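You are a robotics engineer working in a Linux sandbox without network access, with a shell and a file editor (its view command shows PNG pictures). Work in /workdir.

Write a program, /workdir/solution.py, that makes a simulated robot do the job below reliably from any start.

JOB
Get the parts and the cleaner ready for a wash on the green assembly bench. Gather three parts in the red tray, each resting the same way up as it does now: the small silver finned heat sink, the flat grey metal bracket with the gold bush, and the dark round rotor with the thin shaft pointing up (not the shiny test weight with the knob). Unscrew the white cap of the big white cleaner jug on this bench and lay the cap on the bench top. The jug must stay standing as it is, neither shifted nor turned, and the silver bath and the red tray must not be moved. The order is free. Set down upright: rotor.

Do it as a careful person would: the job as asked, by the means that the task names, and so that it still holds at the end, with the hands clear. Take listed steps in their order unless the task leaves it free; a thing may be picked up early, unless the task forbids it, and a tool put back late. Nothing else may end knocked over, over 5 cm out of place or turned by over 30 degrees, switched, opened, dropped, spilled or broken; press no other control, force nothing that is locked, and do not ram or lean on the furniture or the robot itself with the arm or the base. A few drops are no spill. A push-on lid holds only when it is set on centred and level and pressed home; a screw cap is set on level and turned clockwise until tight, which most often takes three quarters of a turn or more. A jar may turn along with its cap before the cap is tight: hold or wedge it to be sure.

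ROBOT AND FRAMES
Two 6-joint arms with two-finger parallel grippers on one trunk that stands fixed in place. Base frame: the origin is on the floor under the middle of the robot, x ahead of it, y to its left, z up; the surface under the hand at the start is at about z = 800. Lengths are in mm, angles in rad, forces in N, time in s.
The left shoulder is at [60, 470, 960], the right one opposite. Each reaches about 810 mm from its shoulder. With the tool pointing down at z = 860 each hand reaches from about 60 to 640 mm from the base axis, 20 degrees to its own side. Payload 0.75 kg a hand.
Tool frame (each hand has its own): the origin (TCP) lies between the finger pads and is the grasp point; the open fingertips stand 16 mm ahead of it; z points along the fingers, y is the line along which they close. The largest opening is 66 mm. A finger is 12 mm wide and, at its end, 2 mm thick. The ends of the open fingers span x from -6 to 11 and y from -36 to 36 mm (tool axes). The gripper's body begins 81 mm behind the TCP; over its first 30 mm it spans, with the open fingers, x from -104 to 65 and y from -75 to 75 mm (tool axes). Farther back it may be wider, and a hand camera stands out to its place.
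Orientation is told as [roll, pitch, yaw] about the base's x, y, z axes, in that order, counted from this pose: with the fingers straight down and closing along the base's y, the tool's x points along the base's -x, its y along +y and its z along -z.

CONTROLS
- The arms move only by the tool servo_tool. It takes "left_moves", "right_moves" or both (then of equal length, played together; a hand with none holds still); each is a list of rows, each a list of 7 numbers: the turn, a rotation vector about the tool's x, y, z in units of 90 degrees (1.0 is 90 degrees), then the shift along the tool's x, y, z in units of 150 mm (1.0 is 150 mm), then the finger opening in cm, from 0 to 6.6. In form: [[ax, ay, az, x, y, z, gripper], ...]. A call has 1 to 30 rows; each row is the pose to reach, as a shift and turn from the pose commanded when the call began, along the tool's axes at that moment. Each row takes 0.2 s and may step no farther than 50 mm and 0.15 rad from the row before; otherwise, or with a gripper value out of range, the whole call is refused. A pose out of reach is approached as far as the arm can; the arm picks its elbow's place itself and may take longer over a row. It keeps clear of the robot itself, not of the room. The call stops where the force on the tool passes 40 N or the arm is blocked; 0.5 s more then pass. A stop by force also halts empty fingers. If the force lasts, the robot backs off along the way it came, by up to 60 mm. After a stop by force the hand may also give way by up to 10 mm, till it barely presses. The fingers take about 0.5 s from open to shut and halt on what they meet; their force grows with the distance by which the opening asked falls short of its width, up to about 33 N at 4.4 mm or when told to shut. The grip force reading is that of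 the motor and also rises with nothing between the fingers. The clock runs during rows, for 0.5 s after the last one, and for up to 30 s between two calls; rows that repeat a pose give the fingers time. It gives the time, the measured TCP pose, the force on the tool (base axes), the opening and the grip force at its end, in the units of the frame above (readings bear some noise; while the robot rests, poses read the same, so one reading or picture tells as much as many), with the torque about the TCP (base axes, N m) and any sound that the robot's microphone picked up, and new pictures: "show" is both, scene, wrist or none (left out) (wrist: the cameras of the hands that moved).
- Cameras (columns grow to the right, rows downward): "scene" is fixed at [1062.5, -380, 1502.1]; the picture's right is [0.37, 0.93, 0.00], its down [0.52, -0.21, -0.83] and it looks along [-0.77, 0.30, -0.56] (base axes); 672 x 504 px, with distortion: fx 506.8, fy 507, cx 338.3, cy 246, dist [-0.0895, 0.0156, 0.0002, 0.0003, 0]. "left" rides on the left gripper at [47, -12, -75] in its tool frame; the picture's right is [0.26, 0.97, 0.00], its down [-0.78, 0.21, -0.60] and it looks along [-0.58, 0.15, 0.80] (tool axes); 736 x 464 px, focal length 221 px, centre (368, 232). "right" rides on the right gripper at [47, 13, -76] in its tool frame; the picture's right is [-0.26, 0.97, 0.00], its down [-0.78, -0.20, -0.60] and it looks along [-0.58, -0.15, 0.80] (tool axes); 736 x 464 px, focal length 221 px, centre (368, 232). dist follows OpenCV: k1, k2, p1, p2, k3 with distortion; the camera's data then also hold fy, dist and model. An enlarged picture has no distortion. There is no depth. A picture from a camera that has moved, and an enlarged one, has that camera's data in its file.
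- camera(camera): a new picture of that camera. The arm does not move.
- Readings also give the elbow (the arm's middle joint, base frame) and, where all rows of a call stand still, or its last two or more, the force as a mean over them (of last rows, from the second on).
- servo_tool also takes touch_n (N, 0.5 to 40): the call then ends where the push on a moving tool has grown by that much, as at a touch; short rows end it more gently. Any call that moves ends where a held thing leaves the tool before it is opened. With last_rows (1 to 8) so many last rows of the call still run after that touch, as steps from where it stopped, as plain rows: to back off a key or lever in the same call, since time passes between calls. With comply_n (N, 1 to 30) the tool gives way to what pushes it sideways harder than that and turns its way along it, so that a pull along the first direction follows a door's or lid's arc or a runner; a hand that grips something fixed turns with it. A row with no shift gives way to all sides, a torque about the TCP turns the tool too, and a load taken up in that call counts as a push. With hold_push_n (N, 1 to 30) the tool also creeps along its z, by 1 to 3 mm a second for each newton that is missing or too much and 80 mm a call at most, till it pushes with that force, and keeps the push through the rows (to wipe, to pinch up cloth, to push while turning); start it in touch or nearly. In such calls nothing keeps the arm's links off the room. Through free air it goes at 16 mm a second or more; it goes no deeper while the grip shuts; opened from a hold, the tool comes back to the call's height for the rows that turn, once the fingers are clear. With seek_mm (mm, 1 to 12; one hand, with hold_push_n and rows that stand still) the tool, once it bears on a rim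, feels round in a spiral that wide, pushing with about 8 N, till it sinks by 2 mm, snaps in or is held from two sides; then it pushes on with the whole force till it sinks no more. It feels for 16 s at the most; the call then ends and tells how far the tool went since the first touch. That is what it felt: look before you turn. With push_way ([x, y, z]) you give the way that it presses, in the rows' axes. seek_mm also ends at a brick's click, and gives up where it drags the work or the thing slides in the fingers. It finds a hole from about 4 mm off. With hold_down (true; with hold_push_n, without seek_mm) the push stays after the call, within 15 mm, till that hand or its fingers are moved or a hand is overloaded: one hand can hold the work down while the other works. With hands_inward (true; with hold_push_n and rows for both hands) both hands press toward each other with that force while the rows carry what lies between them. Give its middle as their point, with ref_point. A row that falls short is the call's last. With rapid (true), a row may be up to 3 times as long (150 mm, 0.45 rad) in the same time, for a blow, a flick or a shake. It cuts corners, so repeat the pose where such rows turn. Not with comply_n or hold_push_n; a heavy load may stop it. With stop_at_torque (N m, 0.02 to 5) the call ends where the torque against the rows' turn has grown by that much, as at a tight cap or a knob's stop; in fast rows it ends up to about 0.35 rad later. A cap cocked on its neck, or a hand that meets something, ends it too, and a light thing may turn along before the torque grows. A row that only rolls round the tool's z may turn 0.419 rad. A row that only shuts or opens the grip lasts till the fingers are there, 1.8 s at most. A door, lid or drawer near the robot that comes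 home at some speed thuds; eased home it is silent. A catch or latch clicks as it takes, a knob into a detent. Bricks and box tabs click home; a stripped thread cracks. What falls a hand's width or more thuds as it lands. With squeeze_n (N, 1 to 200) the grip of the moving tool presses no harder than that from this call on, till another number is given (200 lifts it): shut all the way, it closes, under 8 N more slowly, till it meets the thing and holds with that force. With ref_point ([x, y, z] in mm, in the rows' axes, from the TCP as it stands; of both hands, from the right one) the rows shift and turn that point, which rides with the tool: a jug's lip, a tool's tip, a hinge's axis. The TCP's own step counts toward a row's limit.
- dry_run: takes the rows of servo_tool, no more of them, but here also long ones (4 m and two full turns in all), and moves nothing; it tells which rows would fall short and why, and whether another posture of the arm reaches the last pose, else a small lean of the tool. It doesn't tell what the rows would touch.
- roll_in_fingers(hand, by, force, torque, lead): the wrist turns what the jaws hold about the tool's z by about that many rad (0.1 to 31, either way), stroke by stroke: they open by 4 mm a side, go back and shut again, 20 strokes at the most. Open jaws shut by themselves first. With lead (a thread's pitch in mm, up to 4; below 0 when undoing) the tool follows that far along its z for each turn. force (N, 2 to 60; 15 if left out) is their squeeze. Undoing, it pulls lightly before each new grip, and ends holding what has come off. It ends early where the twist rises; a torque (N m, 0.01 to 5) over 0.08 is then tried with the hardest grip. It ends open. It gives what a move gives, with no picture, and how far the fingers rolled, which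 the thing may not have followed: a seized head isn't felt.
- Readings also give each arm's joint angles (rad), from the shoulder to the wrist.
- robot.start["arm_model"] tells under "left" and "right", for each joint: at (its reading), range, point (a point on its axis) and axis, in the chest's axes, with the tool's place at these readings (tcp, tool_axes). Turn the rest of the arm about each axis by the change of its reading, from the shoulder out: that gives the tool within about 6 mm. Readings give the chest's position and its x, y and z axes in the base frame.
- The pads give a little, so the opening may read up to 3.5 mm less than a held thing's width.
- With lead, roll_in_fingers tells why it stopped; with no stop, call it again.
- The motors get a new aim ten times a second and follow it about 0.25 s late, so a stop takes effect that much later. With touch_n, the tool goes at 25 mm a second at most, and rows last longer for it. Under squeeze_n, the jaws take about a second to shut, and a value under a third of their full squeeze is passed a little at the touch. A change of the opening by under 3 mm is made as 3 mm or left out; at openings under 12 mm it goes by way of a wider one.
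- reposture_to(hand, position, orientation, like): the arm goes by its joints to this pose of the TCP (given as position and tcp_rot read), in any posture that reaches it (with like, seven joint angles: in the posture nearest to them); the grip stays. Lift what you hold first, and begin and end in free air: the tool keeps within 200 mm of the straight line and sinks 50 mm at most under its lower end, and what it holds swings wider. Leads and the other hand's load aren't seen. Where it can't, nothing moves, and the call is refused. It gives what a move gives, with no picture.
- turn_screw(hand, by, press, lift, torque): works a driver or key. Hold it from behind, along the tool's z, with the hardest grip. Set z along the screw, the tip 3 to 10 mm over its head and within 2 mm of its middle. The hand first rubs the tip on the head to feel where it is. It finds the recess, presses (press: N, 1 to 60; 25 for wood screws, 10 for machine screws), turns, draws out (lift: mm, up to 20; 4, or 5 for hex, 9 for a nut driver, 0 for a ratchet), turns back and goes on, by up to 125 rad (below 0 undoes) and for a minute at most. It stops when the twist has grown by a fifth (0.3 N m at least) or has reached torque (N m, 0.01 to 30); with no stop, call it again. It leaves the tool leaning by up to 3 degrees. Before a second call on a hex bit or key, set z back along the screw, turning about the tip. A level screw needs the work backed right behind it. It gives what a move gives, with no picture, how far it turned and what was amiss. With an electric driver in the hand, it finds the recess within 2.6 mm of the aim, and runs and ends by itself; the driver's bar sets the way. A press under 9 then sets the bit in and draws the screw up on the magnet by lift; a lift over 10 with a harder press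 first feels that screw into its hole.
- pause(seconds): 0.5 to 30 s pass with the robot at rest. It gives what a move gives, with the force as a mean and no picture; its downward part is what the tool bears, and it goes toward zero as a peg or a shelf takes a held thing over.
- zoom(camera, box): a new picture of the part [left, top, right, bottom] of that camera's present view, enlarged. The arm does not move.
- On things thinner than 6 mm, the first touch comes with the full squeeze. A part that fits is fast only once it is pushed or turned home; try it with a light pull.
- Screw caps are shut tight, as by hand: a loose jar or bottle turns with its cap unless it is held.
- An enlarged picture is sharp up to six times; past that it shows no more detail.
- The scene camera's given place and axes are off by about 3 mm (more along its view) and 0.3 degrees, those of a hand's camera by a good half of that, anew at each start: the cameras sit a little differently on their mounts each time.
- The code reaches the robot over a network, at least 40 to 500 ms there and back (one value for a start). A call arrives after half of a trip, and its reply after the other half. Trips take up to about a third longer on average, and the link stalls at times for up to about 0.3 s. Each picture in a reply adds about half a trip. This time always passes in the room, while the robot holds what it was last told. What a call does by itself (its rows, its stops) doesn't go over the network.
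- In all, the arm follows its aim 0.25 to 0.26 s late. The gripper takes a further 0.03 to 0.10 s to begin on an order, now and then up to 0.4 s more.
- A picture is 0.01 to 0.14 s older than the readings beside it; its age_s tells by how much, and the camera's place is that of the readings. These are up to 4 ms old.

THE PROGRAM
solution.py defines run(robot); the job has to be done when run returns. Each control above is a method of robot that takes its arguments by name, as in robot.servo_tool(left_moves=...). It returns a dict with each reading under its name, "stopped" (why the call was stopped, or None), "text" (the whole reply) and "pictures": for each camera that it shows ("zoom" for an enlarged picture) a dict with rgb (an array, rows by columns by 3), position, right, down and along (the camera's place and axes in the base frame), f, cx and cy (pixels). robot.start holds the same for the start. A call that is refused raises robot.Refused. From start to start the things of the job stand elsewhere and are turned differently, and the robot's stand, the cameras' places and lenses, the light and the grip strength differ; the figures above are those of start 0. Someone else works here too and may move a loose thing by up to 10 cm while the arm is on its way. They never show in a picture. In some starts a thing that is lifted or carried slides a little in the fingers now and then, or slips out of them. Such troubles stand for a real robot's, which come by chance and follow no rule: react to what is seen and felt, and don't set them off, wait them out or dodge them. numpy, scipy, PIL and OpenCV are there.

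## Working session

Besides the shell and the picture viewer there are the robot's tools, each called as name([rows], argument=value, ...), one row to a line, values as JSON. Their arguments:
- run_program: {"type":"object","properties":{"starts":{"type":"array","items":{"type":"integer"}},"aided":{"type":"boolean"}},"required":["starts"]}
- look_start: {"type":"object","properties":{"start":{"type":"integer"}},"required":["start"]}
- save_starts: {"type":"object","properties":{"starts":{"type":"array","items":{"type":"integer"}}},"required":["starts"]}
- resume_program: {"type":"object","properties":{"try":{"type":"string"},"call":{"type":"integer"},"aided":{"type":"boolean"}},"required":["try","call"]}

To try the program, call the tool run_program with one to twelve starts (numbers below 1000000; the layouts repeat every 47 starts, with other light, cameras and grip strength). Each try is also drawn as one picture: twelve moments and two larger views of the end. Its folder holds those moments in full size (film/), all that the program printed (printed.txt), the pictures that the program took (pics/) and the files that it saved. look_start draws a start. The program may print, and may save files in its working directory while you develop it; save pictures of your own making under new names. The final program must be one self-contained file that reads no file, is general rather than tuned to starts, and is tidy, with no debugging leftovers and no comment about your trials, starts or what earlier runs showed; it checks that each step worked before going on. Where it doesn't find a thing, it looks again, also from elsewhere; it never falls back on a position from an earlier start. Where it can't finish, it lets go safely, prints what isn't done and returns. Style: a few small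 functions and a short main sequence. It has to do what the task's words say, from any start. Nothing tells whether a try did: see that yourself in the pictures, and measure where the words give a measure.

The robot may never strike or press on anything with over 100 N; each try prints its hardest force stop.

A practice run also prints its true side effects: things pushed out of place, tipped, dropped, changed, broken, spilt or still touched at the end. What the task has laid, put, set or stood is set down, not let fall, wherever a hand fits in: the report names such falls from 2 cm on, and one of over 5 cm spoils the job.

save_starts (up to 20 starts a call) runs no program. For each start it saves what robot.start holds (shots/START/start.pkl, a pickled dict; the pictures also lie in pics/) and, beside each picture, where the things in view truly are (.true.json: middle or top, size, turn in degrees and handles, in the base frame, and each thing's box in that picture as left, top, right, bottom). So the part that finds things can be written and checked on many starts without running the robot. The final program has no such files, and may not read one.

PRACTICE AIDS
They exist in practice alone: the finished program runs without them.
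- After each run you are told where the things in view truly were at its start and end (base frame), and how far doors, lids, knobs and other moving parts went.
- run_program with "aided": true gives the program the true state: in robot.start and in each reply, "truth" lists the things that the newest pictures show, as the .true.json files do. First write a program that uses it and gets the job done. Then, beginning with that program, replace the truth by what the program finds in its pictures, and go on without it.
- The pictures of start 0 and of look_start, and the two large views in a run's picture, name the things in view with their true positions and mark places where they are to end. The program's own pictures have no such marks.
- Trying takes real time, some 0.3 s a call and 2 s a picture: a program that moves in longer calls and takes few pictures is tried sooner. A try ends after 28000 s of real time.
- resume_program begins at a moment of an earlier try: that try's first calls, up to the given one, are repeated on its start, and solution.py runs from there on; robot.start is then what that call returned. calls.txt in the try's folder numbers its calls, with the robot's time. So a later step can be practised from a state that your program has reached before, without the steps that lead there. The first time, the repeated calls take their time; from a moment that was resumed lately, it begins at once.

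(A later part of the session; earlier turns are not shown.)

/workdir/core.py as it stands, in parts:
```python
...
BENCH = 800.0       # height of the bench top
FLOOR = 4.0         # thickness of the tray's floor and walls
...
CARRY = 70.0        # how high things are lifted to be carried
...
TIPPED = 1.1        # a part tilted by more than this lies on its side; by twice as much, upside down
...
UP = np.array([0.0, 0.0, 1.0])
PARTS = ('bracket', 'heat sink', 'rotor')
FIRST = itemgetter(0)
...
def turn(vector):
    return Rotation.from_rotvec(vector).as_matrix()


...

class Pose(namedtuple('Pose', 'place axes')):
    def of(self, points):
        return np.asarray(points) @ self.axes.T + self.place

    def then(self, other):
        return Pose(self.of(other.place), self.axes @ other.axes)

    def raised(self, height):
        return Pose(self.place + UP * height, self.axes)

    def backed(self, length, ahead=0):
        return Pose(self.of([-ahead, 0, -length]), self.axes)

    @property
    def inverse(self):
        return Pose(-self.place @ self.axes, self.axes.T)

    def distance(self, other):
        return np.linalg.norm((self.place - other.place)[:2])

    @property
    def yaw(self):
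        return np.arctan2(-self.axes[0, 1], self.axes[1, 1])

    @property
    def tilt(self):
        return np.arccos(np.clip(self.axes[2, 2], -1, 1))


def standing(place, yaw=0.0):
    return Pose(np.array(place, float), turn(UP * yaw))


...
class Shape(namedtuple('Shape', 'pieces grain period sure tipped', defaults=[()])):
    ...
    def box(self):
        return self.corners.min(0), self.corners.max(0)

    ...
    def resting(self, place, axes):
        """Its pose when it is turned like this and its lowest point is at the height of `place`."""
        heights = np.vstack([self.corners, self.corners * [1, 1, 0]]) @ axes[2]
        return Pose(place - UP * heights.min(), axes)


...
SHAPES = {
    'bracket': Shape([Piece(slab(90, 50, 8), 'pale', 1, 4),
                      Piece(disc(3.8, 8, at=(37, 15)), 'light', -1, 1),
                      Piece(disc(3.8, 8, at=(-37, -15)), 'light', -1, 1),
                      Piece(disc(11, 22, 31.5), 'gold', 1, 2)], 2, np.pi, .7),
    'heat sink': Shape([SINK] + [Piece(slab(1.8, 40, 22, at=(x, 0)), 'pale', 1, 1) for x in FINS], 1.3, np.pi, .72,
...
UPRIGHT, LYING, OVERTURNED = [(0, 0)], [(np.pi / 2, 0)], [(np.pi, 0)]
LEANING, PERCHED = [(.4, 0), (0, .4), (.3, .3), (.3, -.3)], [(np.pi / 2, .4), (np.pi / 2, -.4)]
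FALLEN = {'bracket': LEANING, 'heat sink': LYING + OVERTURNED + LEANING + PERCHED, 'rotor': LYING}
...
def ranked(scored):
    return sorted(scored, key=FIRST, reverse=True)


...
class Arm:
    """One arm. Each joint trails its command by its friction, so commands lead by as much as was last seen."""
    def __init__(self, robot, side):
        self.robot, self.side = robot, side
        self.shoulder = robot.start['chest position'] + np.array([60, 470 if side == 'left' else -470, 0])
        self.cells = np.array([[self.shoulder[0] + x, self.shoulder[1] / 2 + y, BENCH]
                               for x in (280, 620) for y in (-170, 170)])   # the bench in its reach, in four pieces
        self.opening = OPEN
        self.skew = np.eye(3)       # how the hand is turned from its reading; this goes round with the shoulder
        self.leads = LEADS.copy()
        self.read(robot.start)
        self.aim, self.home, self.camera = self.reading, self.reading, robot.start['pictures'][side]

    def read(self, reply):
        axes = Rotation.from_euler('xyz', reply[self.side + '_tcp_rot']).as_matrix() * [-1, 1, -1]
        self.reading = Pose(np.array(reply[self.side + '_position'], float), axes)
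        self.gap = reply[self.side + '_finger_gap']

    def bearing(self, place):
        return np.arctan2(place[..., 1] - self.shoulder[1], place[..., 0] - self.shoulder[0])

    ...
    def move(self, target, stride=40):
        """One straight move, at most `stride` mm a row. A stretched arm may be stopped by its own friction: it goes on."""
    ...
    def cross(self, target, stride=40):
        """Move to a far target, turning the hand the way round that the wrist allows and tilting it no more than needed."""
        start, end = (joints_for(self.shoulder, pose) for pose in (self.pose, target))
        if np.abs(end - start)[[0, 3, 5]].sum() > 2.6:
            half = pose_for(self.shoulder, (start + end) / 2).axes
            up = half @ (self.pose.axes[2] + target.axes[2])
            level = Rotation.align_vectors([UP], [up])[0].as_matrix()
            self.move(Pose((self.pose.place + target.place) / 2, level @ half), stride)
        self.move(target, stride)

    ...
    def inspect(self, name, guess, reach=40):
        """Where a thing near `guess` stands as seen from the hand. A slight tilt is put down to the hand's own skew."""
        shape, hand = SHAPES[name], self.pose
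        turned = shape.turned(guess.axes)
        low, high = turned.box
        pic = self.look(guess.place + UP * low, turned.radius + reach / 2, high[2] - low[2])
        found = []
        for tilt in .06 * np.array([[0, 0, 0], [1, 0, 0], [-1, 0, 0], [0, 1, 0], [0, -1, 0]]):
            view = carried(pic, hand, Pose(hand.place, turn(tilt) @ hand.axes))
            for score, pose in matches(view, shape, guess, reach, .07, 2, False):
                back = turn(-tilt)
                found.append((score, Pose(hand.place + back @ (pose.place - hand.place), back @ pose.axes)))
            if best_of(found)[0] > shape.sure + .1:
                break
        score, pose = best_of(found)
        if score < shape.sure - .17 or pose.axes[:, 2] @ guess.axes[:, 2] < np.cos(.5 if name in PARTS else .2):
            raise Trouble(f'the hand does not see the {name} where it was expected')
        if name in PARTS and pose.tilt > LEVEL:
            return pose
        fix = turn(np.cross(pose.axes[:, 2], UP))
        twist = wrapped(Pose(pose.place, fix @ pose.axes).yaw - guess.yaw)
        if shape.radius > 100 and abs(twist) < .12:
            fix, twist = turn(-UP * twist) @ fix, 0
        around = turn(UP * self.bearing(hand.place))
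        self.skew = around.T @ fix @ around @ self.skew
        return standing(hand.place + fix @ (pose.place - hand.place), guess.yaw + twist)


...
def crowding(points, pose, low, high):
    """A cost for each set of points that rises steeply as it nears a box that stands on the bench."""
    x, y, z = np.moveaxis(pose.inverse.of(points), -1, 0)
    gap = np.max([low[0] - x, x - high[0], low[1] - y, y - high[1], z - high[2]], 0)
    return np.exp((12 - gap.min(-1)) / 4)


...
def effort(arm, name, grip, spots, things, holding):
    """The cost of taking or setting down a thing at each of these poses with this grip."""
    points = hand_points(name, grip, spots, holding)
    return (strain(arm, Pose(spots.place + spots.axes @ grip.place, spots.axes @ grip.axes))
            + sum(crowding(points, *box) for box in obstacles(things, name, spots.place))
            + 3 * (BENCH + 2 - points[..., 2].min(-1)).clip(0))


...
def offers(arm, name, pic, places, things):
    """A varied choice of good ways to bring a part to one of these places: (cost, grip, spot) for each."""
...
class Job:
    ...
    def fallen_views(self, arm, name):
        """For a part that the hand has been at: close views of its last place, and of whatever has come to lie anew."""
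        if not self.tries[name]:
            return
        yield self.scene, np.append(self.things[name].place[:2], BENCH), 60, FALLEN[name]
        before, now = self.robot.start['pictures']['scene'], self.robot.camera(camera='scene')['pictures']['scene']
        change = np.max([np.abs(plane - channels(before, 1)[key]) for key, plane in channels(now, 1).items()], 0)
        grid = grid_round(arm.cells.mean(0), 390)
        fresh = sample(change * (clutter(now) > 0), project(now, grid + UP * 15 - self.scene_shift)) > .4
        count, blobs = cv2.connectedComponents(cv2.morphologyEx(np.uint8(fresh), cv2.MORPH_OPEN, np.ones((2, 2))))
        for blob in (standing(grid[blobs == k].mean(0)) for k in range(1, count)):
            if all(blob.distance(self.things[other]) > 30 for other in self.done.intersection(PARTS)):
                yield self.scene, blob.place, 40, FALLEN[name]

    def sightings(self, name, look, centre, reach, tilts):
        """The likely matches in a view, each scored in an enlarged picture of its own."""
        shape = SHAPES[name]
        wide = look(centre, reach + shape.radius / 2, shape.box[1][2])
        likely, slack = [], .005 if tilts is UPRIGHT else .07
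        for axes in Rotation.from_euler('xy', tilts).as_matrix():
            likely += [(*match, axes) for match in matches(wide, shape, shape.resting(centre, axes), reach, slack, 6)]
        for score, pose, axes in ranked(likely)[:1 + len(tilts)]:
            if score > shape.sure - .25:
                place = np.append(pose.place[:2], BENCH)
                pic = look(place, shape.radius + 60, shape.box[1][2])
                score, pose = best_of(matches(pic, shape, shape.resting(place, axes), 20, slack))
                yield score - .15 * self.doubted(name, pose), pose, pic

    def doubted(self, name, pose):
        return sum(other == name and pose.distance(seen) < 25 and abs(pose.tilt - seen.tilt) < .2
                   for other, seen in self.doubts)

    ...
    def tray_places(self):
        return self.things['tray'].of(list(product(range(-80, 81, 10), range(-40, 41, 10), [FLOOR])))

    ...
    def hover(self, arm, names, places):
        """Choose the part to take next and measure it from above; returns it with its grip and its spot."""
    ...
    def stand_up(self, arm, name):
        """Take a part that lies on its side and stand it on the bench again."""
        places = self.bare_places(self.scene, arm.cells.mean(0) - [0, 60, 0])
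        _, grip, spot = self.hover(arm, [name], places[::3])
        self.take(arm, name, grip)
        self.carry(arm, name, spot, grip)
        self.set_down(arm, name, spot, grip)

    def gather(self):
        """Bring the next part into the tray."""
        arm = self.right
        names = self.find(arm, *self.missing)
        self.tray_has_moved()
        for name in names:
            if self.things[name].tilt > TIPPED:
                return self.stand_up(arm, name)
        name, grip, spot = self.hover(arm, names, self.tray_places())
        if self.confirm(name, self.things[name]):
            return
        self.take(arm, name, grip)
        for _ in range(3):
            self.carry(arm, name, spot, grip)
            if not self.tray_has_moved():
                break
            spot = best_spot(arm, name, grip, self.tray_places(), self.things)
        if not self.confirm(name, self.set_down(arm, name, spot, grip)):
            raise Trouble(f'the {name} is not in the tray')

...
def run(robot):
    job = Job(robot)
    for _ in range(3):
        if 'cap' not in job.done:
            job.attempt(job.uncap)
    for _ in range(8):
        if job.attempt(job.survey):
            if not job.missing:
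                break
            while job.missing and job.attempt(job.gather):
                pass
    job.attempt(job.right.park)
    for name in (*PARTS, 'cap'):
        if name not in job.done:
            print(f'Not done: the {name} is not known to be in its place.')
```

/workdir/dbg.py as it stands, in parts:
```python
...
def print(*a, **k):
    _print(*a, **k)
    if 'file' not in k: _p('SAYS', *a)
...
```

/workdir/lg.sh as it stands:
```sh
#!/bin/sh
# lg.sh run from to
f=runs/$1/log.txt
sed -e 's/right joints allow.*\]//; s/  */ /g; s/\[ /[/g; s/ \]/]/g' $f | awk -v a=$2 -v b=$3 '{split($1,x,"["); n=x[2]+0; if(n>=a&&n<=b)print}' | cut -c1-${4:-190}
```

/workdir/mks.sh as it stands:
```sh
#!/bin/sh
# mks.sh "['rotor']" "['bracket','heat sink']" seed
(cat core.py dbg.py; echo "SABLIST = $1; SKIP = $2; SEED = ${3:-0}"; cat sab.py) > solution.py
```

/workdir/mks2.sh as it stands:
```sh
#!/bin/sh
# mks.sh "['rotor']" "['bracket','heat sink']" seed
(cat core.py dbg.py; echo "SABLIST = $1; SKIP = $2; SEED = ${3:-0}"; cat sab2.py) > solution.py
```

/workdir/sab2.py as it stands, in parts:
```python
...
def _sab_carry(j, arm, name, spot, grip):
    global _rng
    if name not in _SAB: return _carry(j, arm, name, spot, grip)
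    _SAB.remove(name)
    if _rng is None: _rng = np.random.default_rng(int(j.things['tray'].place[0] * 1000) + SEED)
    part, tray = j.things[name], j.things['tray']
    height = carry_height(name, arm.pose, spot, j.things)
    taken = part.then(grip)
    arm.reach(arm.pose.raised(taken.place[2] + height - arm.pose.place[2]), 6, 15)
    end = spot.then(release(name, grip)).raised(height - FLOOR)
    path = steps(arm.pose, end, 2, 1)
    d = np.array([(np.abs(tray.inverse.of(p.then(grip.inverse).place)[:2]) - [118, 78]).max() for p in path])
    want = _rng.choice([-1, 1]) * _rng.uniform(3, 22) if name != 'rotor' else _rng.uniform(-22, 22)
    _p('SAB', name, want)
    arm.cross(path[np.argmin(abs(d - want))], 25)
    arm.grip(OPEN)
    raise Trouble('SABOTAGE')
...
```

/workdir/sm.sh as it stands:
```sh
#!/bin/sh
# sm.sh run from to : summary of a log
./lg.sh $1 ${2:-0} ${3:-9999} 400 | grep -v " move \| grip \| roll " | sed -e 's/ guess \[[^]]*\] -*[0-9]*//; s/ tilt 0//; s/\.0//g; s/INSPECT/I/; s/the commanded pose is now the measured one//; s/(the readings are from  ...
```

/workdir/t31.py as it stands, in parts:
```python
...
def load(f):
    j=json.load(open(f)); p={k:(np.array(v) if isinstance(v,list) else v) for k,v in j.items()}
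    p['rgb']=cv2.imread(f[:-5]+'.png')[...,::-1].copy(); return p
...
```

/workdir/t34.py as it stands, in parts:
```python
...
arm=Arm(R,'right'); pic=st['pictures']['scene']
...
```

View /workdir/v/a.png

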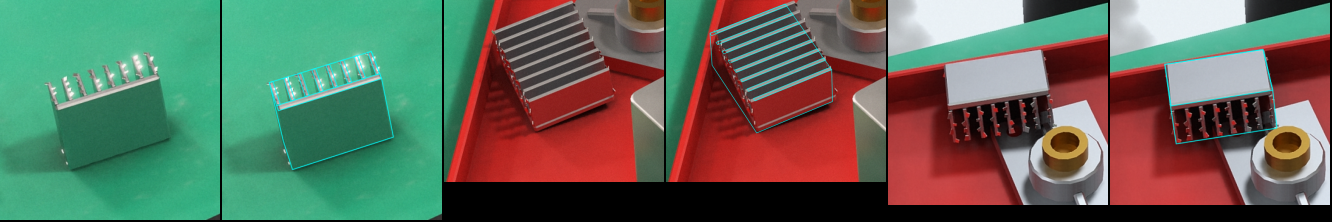

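```bash
cd /workdir; python3 - <<'E'
s=open('core.py').read()
def rep(a,b):
    global s
    assert s.count(a)==1,(a,s.count(a)); s=s.replace(a,b)
rep("""            up = half @ (self.pose.axes[2] + target.axes[2])
            level = Rotation.align_vectors([UP], [up])[0].as_matrix()
            self.move(Pose((self.pose.place + target.place) / 2, level @ half), stride)
""","""            level = righting(half @ (self.pose.axes[2] + target.axes[2]))
            self.move(Pose((self.pose.place + target.place) / 2, level @ half), stride)
""")
rep("fix = turn(np.cross(pose.axes[:, 2], UP))","fix = righting(pose.axes[:, 2])")
rep("""class Pose(namedtuple(""","""def righting(way):
    \"\"\"The turn that makes a direction vertical, if it is not far from that.\"\"\"
    return turn(np.cross(way, UP) / np.linalg.norm(way))


class Pose(namedtuple(""")
rep("""        self.gap = reply[self.side + '_finger_gap']
""","""        self.gap = reply[self.side + '_finger_gap']
        if self.opening == 0:
            self.last_held = self.reading
""")
rep("""        self.aim, self.home, self.camera = self.reading, self.reading, robot.start['pictures'][side]
""","""        self.aim = self.home = self.last_held = self.reading
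        self.camera = robot.start['pictures'][side]
""")
rep("""        yield self.scene, np.append(self.things[name].place[:2], BENCH), 60, FALLEN[name]
""","""        for pose, reach in (arm.last_held, 100), (self.things[name], 50):
            yield self.scene, np.append(pose.place[:2], BENCH), reach, FALLEN[name]
""")
rep("""        for blob in (standing(grid[blobs == k].mean(0)) for k in range(1, count)):
            if all(blob.distance(self.things[other]) > 30 for other in self.done.intersection(PARTS)):
                yield self.scene, blob.place, 40, FALLEN[name]
""","""        for k in range(1, count):
            yield self.scene, grid[blobs == k].mean(0), 50, FALLEN[name]
""")
rep("""For a part that the hand has been at: close views of its last place, and of whatever has come to lie anew.""","""For a part that the hand has been at: close views of its last places, and of whatever has come to lie anew.""")
rep("""        for score, pose, axes in ranked(likely)[:1 + len(tilts)]:
""","""        likely = [match for match in ranked(likely) if not self.taken_up(name, match[1])]
        for score, pose, axes in likely[:1 + len(tilts)]:
""")
rep("""    def doubted(self, name, pose):""","""    def taken_up(self, name, pose):
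        \"\"\"Whether a part in this pose would lie where another one is known to stand.\"\"\"
        middle = standing(pose.of(np.mean(SHAPES[name].box, 0)))
        return name in PARTS and any(middle.distance(self.things[other]) < 35 for other in self.done.intersection(PARTS))

    def doubted(self, name, pose):""")
rep("LEANING, PERCHED = [(.4, 0), (0, .4),","LEANING, PERCHED = [(0, 0), (.4, 0), (0, .4),")
rep("""        for name in names:
            if self.things[name].tilt > TIPPED:
                return self.stand_up(arm, name)
        name, grip, spot = self.hover(arm, names, self.tray_places())
""","""        upright = [name for name in names if self.things[name].tilt < TIPPED]
        for name in names:
            if name not in upright and (self.tries[name] < 4 or not upright):
                return self.stand_up(arm, name)
        name, grip, spot = self.hover(arm, upright, self.tray_places())
""")
rep("for _ in range(8):\n        if job.attempt","for _ in range(10):\n        if job.attempt")
open('core.py','w').write(s)
E
sed -i "s/_p('SAB', name, want)/_p('SAB', name, round(want))/" sab2.py
cat > f.sh <<'E'
#!/bin/sh
./sm.sh $1 ${2:-30} ${3:-9999} 400 | grep -v "TRAY\|CARRY\|FIND tray\| tray \[\|${4:-bracket}" | sed -e 's/ skew.*//; s/FIND \([a-z ]*\) \[[^]]*\]/F \1/; s/TEXT.*stopped in/STOP/; s/(right hand): the force on the tool passed its limit//; s/ guess.*true/ true/; s/\[\(0\.[0-9]*\), [0-9., ]*\]/[\1..]/; s/\.[0-9] / /g; s/heat sink/sink/' | cut -c1-130
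E
chmod +x f.sh; ./mks2.sh "['rotor','heat sink']" "[]" 5; python3 t34.py | tail -3 | cut -c1-170
```

```text
b c3 [ 0.9 -0.7  1.   1.4] [ 1.1  0.2  0.5 -0.3] | L547/547 roll0.7 bend0.5-1.0 sp1.4 j0.2 | L547/547 roll0.7 bend0.5-1.0 sp1.4 j0.1 tilt 0.00
b c5 [ 1.8  0.8  1.  -2. ] [ 1.  -0.5  0.6  0.7] | L528/528 roll0.9 bend0.3-1.0 sp2.0 j0.3 | L528/528 roll0.9 bend0.3-1.0 sp2.0 j0.3 tilt 0.01
b c4 [ 0.7  0.5  1.1 -1.2] [ 1.3 -0.2  0.6  0.4] | L567/567 roll0.5 bend0.5-1.1 sp1.2 j0.1 | L567/567 roll0.5 bend0.5-1.1 sp1.2 j0.1 tilt 0.00
```

run_program(starts=[23,8,12], aided=true)

```text
start 23: the program ran to its end; ended at 405 s after 286 calls; force stops 2, the hardest at 40 N; side effects: none; picture: runs/031_start23/film.png
truly, at the start (base frame, mm): heat sink middle [321.0, -406.0, 811.0], turned -170.0 degrees; tray middle [406.0, -163.0, 811.0], turned 84.0 degrees; bracket middle [463.0, -417.0, 811.0], turned -48.0 degrees; magnet rotor middle [539.0, -285.0, 825.0], turned 23.0 degrees; cleaner jug middle [399.0, 241.0, 997.0], turned 0.0 degrees; assembly bench top top [654.0, 350.0, 800.0], turned -90.0 degrees; cleaner jug cap middle [354.0, 241.0, 1108.0], turned 0.0 degrees; ultrasonic bath middle [395.0, 245.0, 890.0], turned 0.0 degrees; bracket bush middle [463.0, -417.0, 823.0], slid to 0.0 (shut 0.0, open 8.0)
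truly, at the end (base frame, mm): heat sink middle [416.0, -89.0, 815.0], turned 76.0 degrees; tray middle [406.0, -163.0, 811.0], turned 84.0 degrees; bracket middle [407.0, -172.0, 815.0], turned 1.0 degrees; magnet rotor middle [408.0, -230.0, 829.0], turned -164.0 degrees; cleaner jug middle [399.0, 241.0, 997.0], turned 0.0 degrees; assembly bench top top [654.0, 350.0, 800.0], turned -90.0 degrees; cleaner jug cap middle [354.0, 241.0, 1108.0], turned 0.0 degrees; ultrasonic bath middle [395.0, 245.0, 890.0], turned 0.0 degrees
truly, parts that move: bracket bush slides from 0 (shut) to 8 (open) mm: 0 at the start, 0 to 0 on the way, 0 at the end; connector pin row slides from 0 (shut) to 6 (open) mm: 0 at the start, 0 to 0 on the way, 0 at the end; control unit screw slides from 0 (shut) to 6 (open) mm: 6 at the start, 0 to 6 on the way, 6 at the end; ioniser power switch turns from 0 (shut) to 90 (open) degrees: 0 at the start, 0 to 0 on the way, 0 at the end; control unit lid turns from 0 (shut) to 110 (open) degrees: -0 at the start, -0 to -0 on the way, -0 at the end; ultrasonic bath timer knob turns from 0 (shut) to 270 (open) degrees: 0 at the start, 0 to 0 on the way, 0 at the end; ultrasonic bath power button slides from 0 (shut) to 2 (open) mm: -0 at the start, -0 to -0 on the way, -0 at the end; ioniser rotor turns from 0 (shut) to 360 (open) degrees: -0 at the start, -0 to -0 on the way, -0 at the end
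gather: SABOTAGE
gather: SABOTAGE

start 8: the program ran to its end; ended at 378 s after 262 calls; force stops 0; side effects: none; picture: runs/031_start8/film.png
truly, at the start (base frame, mm): heat sink middle [357.0, -506.0, 811.0], turned 121.0 degrees; tray middle [349.0, -113.0, 811.0], turned -132.0 degrees; bracket middle [557.0, -457.0, 811.0], turned 75.0 degrees; magnet rotor middle [572.0, -302.0, 825.0], turned 29.0 degrees; cleaner jug middle [349.0, 154.0, 997.0], turned 0.0 degrees; cleaner jug cap middle [304.0, 154.0, 1108.0], turned 0.0 degrees; bracket bush middle [557.0, -457.0, 823.0], slid to 0.0 (shut 0.0, open 8.0); ultrasonic bath middle [345.0, 158.0, 890.0], turned 0.0 degrees; cover middle [549.0, 523.0, 805.0], turned -89.0 degrees; loaded housing middle [545.0, 381.0, 811.0], turned -90.0 degrees; circuit board middle [545.0, 381.0, 810.0], turned -90.0 degrees
truly, at the end (base frame, mm): heat sink middle [298.0, -157.0, 815.0], turned 120.0 degrees; tray middle [349.0, -113.0, 811.0], turned -132.0 degrees; bracket middle [344.0, -120.0, 815.0], turned 120.0 degrees; magnet rotor middle [400.0, -76.0, 829.0], turned 63.0 degrees; cleaner jug middle [349.0, 154.0, 997.0], turned 0.0 degrees; cleaner jug cap middle [304.0, 154.0, 1108.0], turned 0.0 degrees; ultrasonic bath middle [345.0, 158.0, 890.0], turned 0.0 degrees; cover middle [549.0, 523.0, 805.0], turned -89.0 degrees; loaded housing middle [545.0, 381.0, 811.0], turned -90.0 degrees; circuit board middle [545.0, 381.0, 810.0], turned -90.0 degrees
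truly, parts that move: bracket bush slides from 0 (shut) to 8 (open) mm: 0 at the start, 0 to 0 on the way, 0 at the end; control unit screw slides from 0 (shut) to 6 (open) mm: 6 at the start, 0 to 6 on the way, 6 at the end; ultrasonic bath power button slides from 0 (shut) to 2 (open) mm: -0 at the start, -0 to -0 on the way, -0 at the end; control unit lid turns from 0 (shut) to 110 (open) degrees: -0 at the start, -0 to -0 on the way, -0 at the end; connector pin row slides from 0 (shut) to 6 (open) mm: 0 at the start, 0 to 0 on the way, 0 at the end; ultrasonic bath timer knob turns from 0 (shut) to 270 (open) degrees: 0 at the start, 0 to 0 on the way, 0 at the end; ioniser power switch turns from 0 (shut) to 90 (open) degrees: 0 at the start, 0 to 0 on the way, 0 at the end; ioniser rotor turns from 0 (shut) to 360 (open) degrees: -0 at the start, -0 to -0 on the way, -0 at the end
gather: SABOTAGE
gather: SABOTAGE

start 12: the program ran to its end; ended at 800 s after 787 calls; force stops 0; side effects: none; picture: runs/031_start12/film.png
truly, at the start (base frame, mm): heat sink middle [394.0, -398.0, 811.0], turned 132.0 degrees; tray middle [406.0, -50.0, 811.0], turned -27.0 degrees; bracket middle [571.0, -380.0, 811.0], turned 83.0 degrees; magnet rotor middle [595.0, -151.0, 825.0], turned -128.0 degrees; cleaner jug middle [399.0, 216.0, 997.0], turned 0.0 degrees; assembly bench top top [654.0, 300.0, 800.0], turned -90.0 degrees; cleaner jug cap middle [354.0, 216.0, 1108.0], turned 0.0 degrees; ultrasonic bath middle [395.0, 220.0, 890.0], turned 0.0 degrees; bracket bush middle [571.0, -380.0, 823.0], slid to 0.0 (shut 0.0, open 8.0)
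truly, at the end (base frame, mm): heat sink middle [569.0, -184.0, 811.0], turned 166.0 degrees; tray middle [406.0, -50.0, 811.0], turned -27.0 degrees; bracket middle [407.0, -53.0, 815.0], turned 61.0 degrees; magnet rotor middle [518.0, -90.0, 847.0], turned -102.0 degrees; cleaner jug middle [399.0, 216.0, 997.0], turned 0.0 degrees; assembly bench top top [654.0, 300.0, 800.0], turned -90.0 degrees; cleaner jug cap middle [354.0, 216.0, 1108.0], turned 0.0 degrees; ultrasonic bath middle [395.0, 220.0, 890.0], turned 0.0 degrees
truly, parts that move: bracket bush slides from 0 (shut) to 8 (open) mm: 0 at the start, 0 to 0 on the way, 0 at the end; ultrasonic bath timer knob turns from 0 (shut) to 270 (open) degrees: 0 at the start, 0 to 0 on the way, 0 at the end; control unit lid turns from 0 (shut) to 110 (open) degrees: -0 at the start, -0 to -0 on the way, -0 at the end; connector pin row slides from 0 (shut) to 6 (open) mm: 0 at the start, 0 to 0 on the way, 0 at the end; control unit screw slides from 0 (shut) to 6 (open) mm: 6 at the start, 0 to 6 on the way, 6 at the end; control unit lid turns from 0 (shut) to 110 (open) degrees: -0 at the start, -0 to -0 on the way, -0 at the end; control unit lid turns from 0 (shut) to 110 (open) degrees: -0 at the start, -0 to -0 on the way, -0 at the end; screwdriver charger power switch turns from 0 (shut) to 90 (open) degrees: 0 at the start, 0 to 0 on the way, 0 at the end
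gather: SABOTAGE
gather: SABOTAGE
gather: the hand has no room at the rotor
gather: the hand does not see the rotor where it was expected
gather: the hand has no room at the heat sink
gather: the hand has no room at the heat sink
gather: the hand has no room at the heat sink
gather: the hand has no room at the heat sink
gather: the hand has no room at the heat sink
gather: the hand has no room at the heat sink
Not done: the heat sink is not known to be in its place.
Not done: the rotor is not known to be in its place.
```

```bash
cd /workdir; ./f.sh 031_start12 30 520 | head -90
```

```text
[33 37s] SAB rotor 5
[35 40s] SAYS gather: SABOTAGE
[54 57s] F sink [388. -391 800.] 131 true [394, -398, 811] 132
[77 57s] F rotor [506 -59 800.] 0 true [517, -90, 847] -102
[81 81s] I 5 sink [0.86] [396 -396 798.7] 131 true [394, -398, 811] 132
[81 81s] PLAN sink angle 180 lean 0 effort 0 0 spot [418 -75 809.8] -120 clear 69 19
[83 83s] I 6 sink [0.89] [395 -395 798.8] 130 true [394, -398, 811] 132
[88 90s] SAB sink -10
[90 95s] SAYS gather: SABOTAGE
[125 111s] F sink [401 -105 825.2] 137 TILT 87 true [409, -100, 824] 163 tilt 90
[149 111s] F rotor [506 -59 800.] 0 true [517, -90, 847] -102
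[157 160s] I 8 sink [0.85] [401 -102 821.7] 74 TILT 90 TILT 87 true [409, -100, 824] 163 tilt 90
[157 160s] PLAN sink angle -90 lean 1 effort 10 7 spot [570. -195 800.] 165 clear 8 27
[161 165s] I 9 sink [0.84] [400 -103. 820.9] -85 TILT 90 TILT 90 true [409, -100, 824] 163 tilt 90
[175 186s] I 10 sink [0.81..] [575 -187 800.8] 163 true [569, -184, 811] 166
[185 194s] F sink [563 -176 800.] 166 true [569, -184, 811] 166
[213 194s] F rotor [506 -59 800.] 0 true [518, -90, 847] -102
[245 256s] F sink [563 -176. 800.] 166 true [569, -184, 811] 166
[272 256s] F rotor [506 -59 800.] 0 true [518, -90, 847] -102
[273 256s] SAYS gather: the hand has no room at the rotor
[288 291s] F sink [562 -176. 800.] 166 true [569, -184, 811] 166
[313 291s] F rotor [511 -87 826.6] 17 TILT 90 true [518, -90, 847] -102
[319 317s] I 16 rotor [0.37..] the hand does not see the rotor where it was expected TILT 90 true [518, -90, 847] -102
[319 317s] SAYS gather: the hand does not see the rotor where it was expected
[337 336s] F sink [563 -176 800.] 166 true [569, -184, 811] 166
[364 336s] F rotor False true [518, -90, 847] -102
[365 336s] SAYS gather: the hand has no room at the sink
[404 369s] F sink [561. -180 797.4] 174 TILT 20 true [569, -184, 811] 166
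[430 369s] F rotor False true [518, -90, 847] -102
[431 369s] SAYS gather: the hand has no room at the sink
[490 432s] F sink [561 -170. 800.] 167 true [569, -184, 811] 166
[518 432s] F rotor False true [518, -90, 847] -102
[519 432s] SAYS gather: the hand has no room at the sink
```

View /workdir/runs/031_start12/film.png

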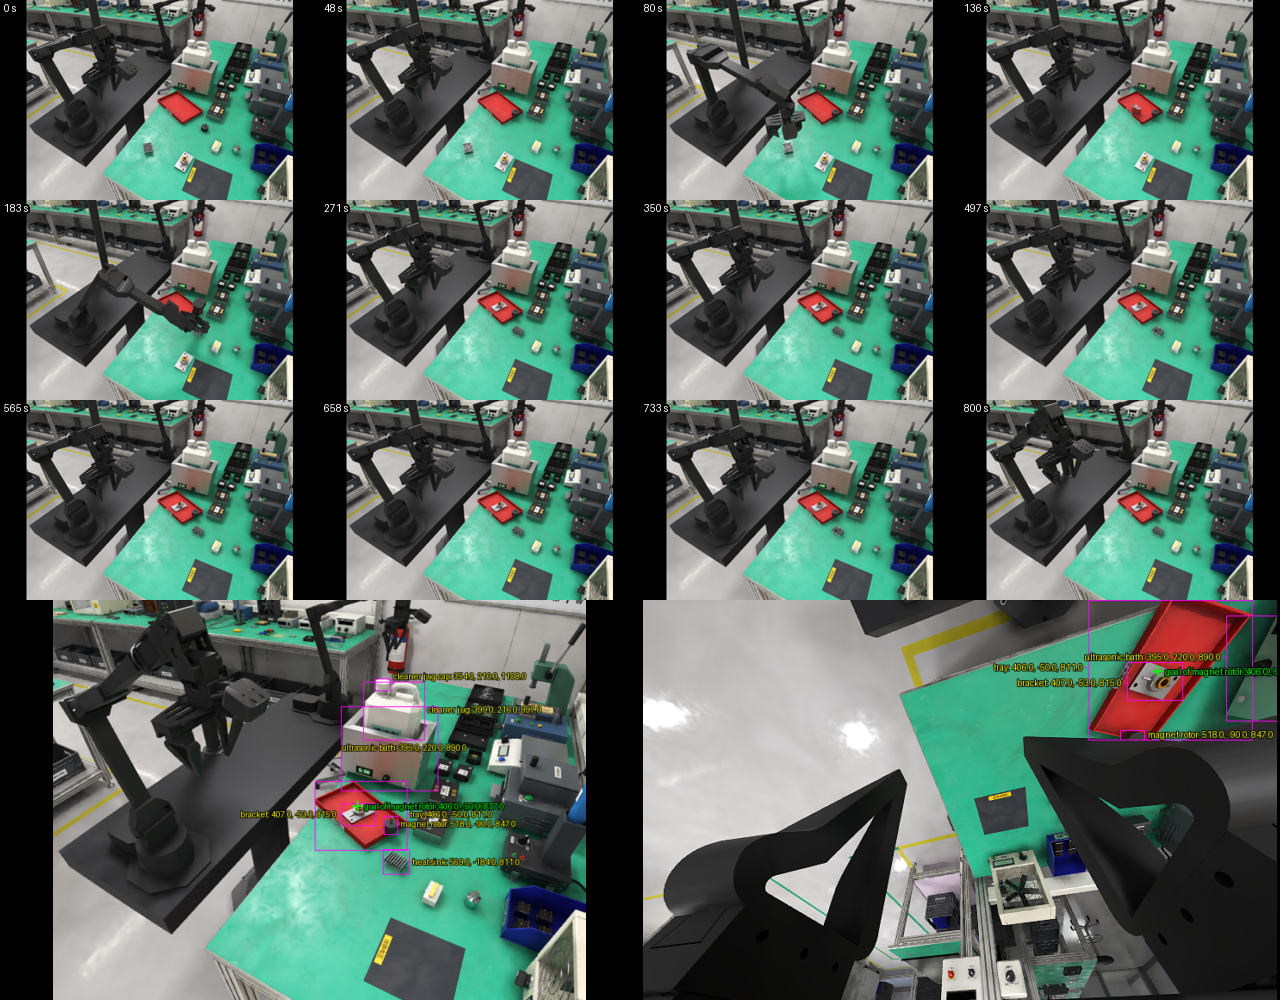

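```bash
cd /workdir; ./lg.sh 031_start12 310 366 250 | grep -v " move \| grip " | cut -c1-230; cat > t36.py <<'E'
import pickle,numpy as np,core as C,sys
from core import *
st=pickle.load(open('shots/12/start.pkl','rb'))
class R: start=st
arm=Arm(R,'right'); pic=st['pictures']['scene']
rot=SHAPES['rotor'].resting(np.array([511,-87,808.]),turn(UP*.3)@turn([np.pi/2,0,0]))
things={'rotor':rot,'tray':standing([400,-42,803],np.radians(153)),'heat sink':standing([563,-176,800],np.radians(166)),'bracket':standing([400,-45,807],1.06),'bath':standing([354,216,800])}
places=things['tray'].of(list(product(range(-80, 81, 10), range(-40, 41, 10), [FLOOR])))
offs=offers(arm,'heat sink',pic,places,things)
for c,g,s in sorted(offs,key=FIRST)[:3]: print(round(c),g.yaw,effort(arm,'heat sink',g,things['heat sink'],things,False),effort(arm,'heat sink',g,s,things,True))
E
python3 t36.py
```

```text
[313 291s] FIND rotor [0.82, 0.72, 0.51, 0.51, 0.77, 0.72, 0.49, 0.58, 0.47, 0.49, 0.8, 0.72] [511.7 -87.4 826.6] 17 TILT 90 true [518.0, -90.0, 847.0] -102.0 tilt 0
[314 291s] TRAY [0.9] False
[319 317s] INSPECT 16 rotor [0.37, 0.35, 0.38, 0.39, 0.36] the hand does not see the rotor where it was expected guess [511.7 -87.4 826.6] 17 TILT 90 true [518.0, -90.0, 847.0] -102.0 tilt 0 skew [-1. 4.1 0.4]
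[319 317s] SAYS gather: the hand does not see the rotor where it was expected
[328 327s] FIND tray [0.92, 0.92, 0.54] [400.2 -43.4 800.] 153 true [406.0, -50.0, 811.0] -27.0 tilt 0
[331 332s] INSPECT 17 tray [0.91] [401.1 -43.7 805.8] 153 guess [400.2 -43.4 800.] 153 true [406.0, -50.0, 811.0] -27.0 tilt 0 skew [-1.8 3.9 0.4]
[332 332s] INSPECT 18 bracket [0.92] [397.4 -47.3 811.8] 61 guess [399.3 -45.2 806.6] 61 true [407.0, -53.0, 815.0] 61.0 tilt 0 skew [-1. 4.1 0.4]
[337 336s] FIND heat sink [0.84, 0.81, 0.81] [563.9 -176.3 800.] 166 true [569.0, -184.0, 811.0] 166.0 tilt 0
[364 336s] FIND rotor [0.82, 0.71, 0.5, 0.54, 0.44, 0.77, 0.72, 0.46, 0.61, 0.51, 0.48, 0.8] False true [518.0, -90.0, 847.0] -102.0 tilt 0
[365 336s] TRAY [0.9] False
[365 336s] SAYS gather: the hand has no room at the heat sink
3 3.141592653589793 0.8316984121745356 1.260220411862483
3 3.141592653589793 0.8316984121745356 1.2737279277470286
3 3.141592653589793 0.8316984121745356 1.2749172148027073
```

```bash
cd /workdir; python3 - <<'E'
s=open('core.py').read()
def rep(a,b):
    global s
    assert s.count(a)==1,(a,s.count(a)); s=s.replace(a,b)
rep("""rises steeply as it nears a box that stands on the bench.\"\"\"
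    x, y, z = np.moveaxis(pose.inverse.of(points), -1, 0)
    gap = np.max([low[0] - x, x - high[0], low[1] - y, y - high[1], z - high[2]], 0)
    return np.exp((12 - gap.min(-1)) / 4)
""","""rises steeply as it nears a box. An upright box goes on into the bench.\"\"\"
    points = pose.inverse.of(points)
    gap = np.maximum(low - UP * 100 * (pose.tilt < TIPPED) - points, points - high).max(-1)
    return np.exp((12 - gap.min(-1)) / 4)
""")
open('core.py','w').write(s)
E
time python3 t36.py; ./f.sh 031_start23 | grep -v "^.*F rotor\|F sink" | cut -c1-120; ./f.sh 031_start8 | grep -v "F rotor\|F sink" | cut -c1-120
```

```text
3 3.141592653589793 0.8316984121745356 1.2602185223056435
3 3.141592653589793 0.8316984121745356 1.273727601442853
3 3.141592653589793 0.8316984121745356 1.2748626124778406
[53 71s] I 5 sink [0.87] [319 -402 798.1] 9 true [321, -406, 811] -170
[53 71s] PLAN sink angle 0 lean 0 effort 0 1 spot [412 -93 801.7] 90 clear 51 19
[55 73s] I 6 sink [0.89] [319 -404 797.9] 9 true [321, -406, 811] -170
[60 82s] SAB sink 12
[62 85s] SAYS gather: SABOTAGE
[103 141s] I 9 sink [0.77..] [388. -314. 822.1] 80 TILT 90 TILT 90 true [384, -328, 820] -159 tilt 90
[103 141s] PLAN sink angle -90 lean 0 effort 0 7 spot [550. -405. 800.] 150 clear 21 70
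[105 144s] I 10 sink [0.78..] [386 -314 821.6] 45 TILT 89 TILT 90 true [384, -328, 820] -159 tilt 90
[119 169s] I 11 sink [0.82..] [554 -398 802.8] 150 true [546, -400, 811] -28
[132 189s] I 12 rotor [0.84..] [535. -285 802.] -0 true [539, -285, 825] 23
[132 189s] PLAN rotor angle 30 lean 0 effort 0 2 spot [407 -233 801.7] 75 clear 23 16
[136 194s] I 13 rotor [0.81..] [536. -285 800.8] -0 true [539, -285, 825] 23
[141 202s] SAB rotor 12
[143 206s] SAYS gather: SABOTAGE
[193 260s] I 16 rotor [0.75..] [497 -266 820.1] 88 TILT 87 TILT 84 true [523, -271, 818] 83 tilt 90
[193 260s] PLAN rotor angle -75 lean 1 effort 2 7 spot [590. -195. 800.] 150 clear 21 30
[194 263s] STOP row 3  at 40 N ; 
[195 264s] STOP row 4  at 40 N ; 
[198 268s] I 17 rotor [0.84..] [497. -266 821.7] -92 TILT 92 TILT 87 true [523, -271, 818] 83 tilt 90
[212 291s] I 18 rotor [0.8..] [592 -189 802.6] 150 true [588, -184, 825] 121
[226 312s] I 19 sink [0.89] [545 -398 798.3] 151 true [546, -400, 811] -28
[226 312s] PLAN sink angle 180 lean 0 effort 0 0 spot [412 -92 802.7] -105 clear 82 18
[228 315s] I 20 sink [0.89] [546. -398 798.] 151 true [546, -400, 811] -28
[243 339s] I 21 sink [0.9] [414 -91. 802.7] -104 true [416, -89, 815] 76
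[253 356s] I 22 rotor [0.84..] [584 -185 801.7] -0 true [588, -184, 825] 121
[253 356s] PLAN rotor angle 30 lean 0.22 effort 0 1 spot [408 -233. 802.7] 75 clear 44 15
[257 361s] I 23 rotor [0.83..] [585 -186 799.9] 0 true [588, -184, 825] 121
[272 384s] I 24 rotor [0.84..] [409. -234 806.8] 75 true [408, -230, 829] -164
[282 398s] I 26 rotor [0.82..] [396 -233 805.5] 75 true [408, -230, 829] -164
[283 398s] I 27 sink [0.9] [415 -89 796.1] -104 true [416, -89, 815] 76
[286 405s] END
[60 86s] I 5 sink [0.87] [357 -504 800.5] 121 true [357, -506, 811] 121
[60 86s] PLAN sink angle 180 lean 0 effort 0 0 spot [399 -78 803.1] -150 clear 134 20
[62 88s] I 6 sink [0.89] [357 -505. 800.5] 121 true [357, -506, 811] 121
[67 98s] SAB sink 21
[69 103s] SAYS gather: SABOTAGE
[102 145s] I 9 rotor [0.86] [569 -303 803.6] -0 true [572, -302, 825] 29
[102 145s] PLAN rotor angle 15 lean 0.22 effort 0 2 spot [298. -160 805.9] 30 clear 69 13
[105 149s] I 10 rotor [0.79..] [570 -304. 801.2] 0 true [572, -302, 825] 29
[112 161s] SAB rotor -17
[114 166s] SAYS gather: SABOTAGE
[166 226s] I 13 rotor [0.67..] [344 -207 820.8] -111 TILT 85 TILT 91 true [321, -195, 822] 72 tilt 90
[166 226s] PLAN rotor angle 90 lean -1 effort 45 6 spot [450. -375. 800.] -75 clear -2 48
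[168 229s] I 14 rotor [0.71..] [345 -206 820.9] -110 TILT 83 TILT 85 true [321, -195, 822] 72 tilt 90
[182 253s] I 15 rotor [0.87] [450 -376 803.3] -75 true [448, -377, 825] 50
[194 275s] I 16 sink [0.89] [396 -247 800.5] 23 true [394, -247, 811] -157
[194 275s] PLAN sink angle 90 lean 0 effort 2 1 spot [296 -161 802.9] -60 clear 11 16
[196 277s] I 17 sink [0.88] [396. -249 800.6] 23 true [394, -247, 811] -157
[210 302s] I 18 sink [0.89] [299 -158 803.7] -60 true [298, -157, 815] 120
[220 318s] I 19 rotor [0.84..] [445 -377 804.4] -0 true [448, -377, 825] 50
[220 318s] PLAN rotor angle 15 lean 0 effort 0 0 spot [398 -78. 802.9] 15 clear 90 22
[223 322s] I 20 rotor [0.82..] [446. -377 803.2] -0 true [448, -377, 825] 50
[239 348s] I 21 rotor [0.89] [398 -78 807.5] 15 true [400, -76, 829] 63
[259 370s] I 24 sink [0.89] [289. -162 800.8] -60 true [298, -157, 815] 120
[260 370s] I 25 rotor [0.84..] [394 -86 803.3] 15 true [400, -76, 829] 63
[262 378s] END
real	0m1.446s
user	0m1.467s
sys	0m0.164s
```

```bash
cd /workdir; ./mks2.sh "['rotor','heat sink','bracket']" "[]" 7
```

```text
(no output)
```

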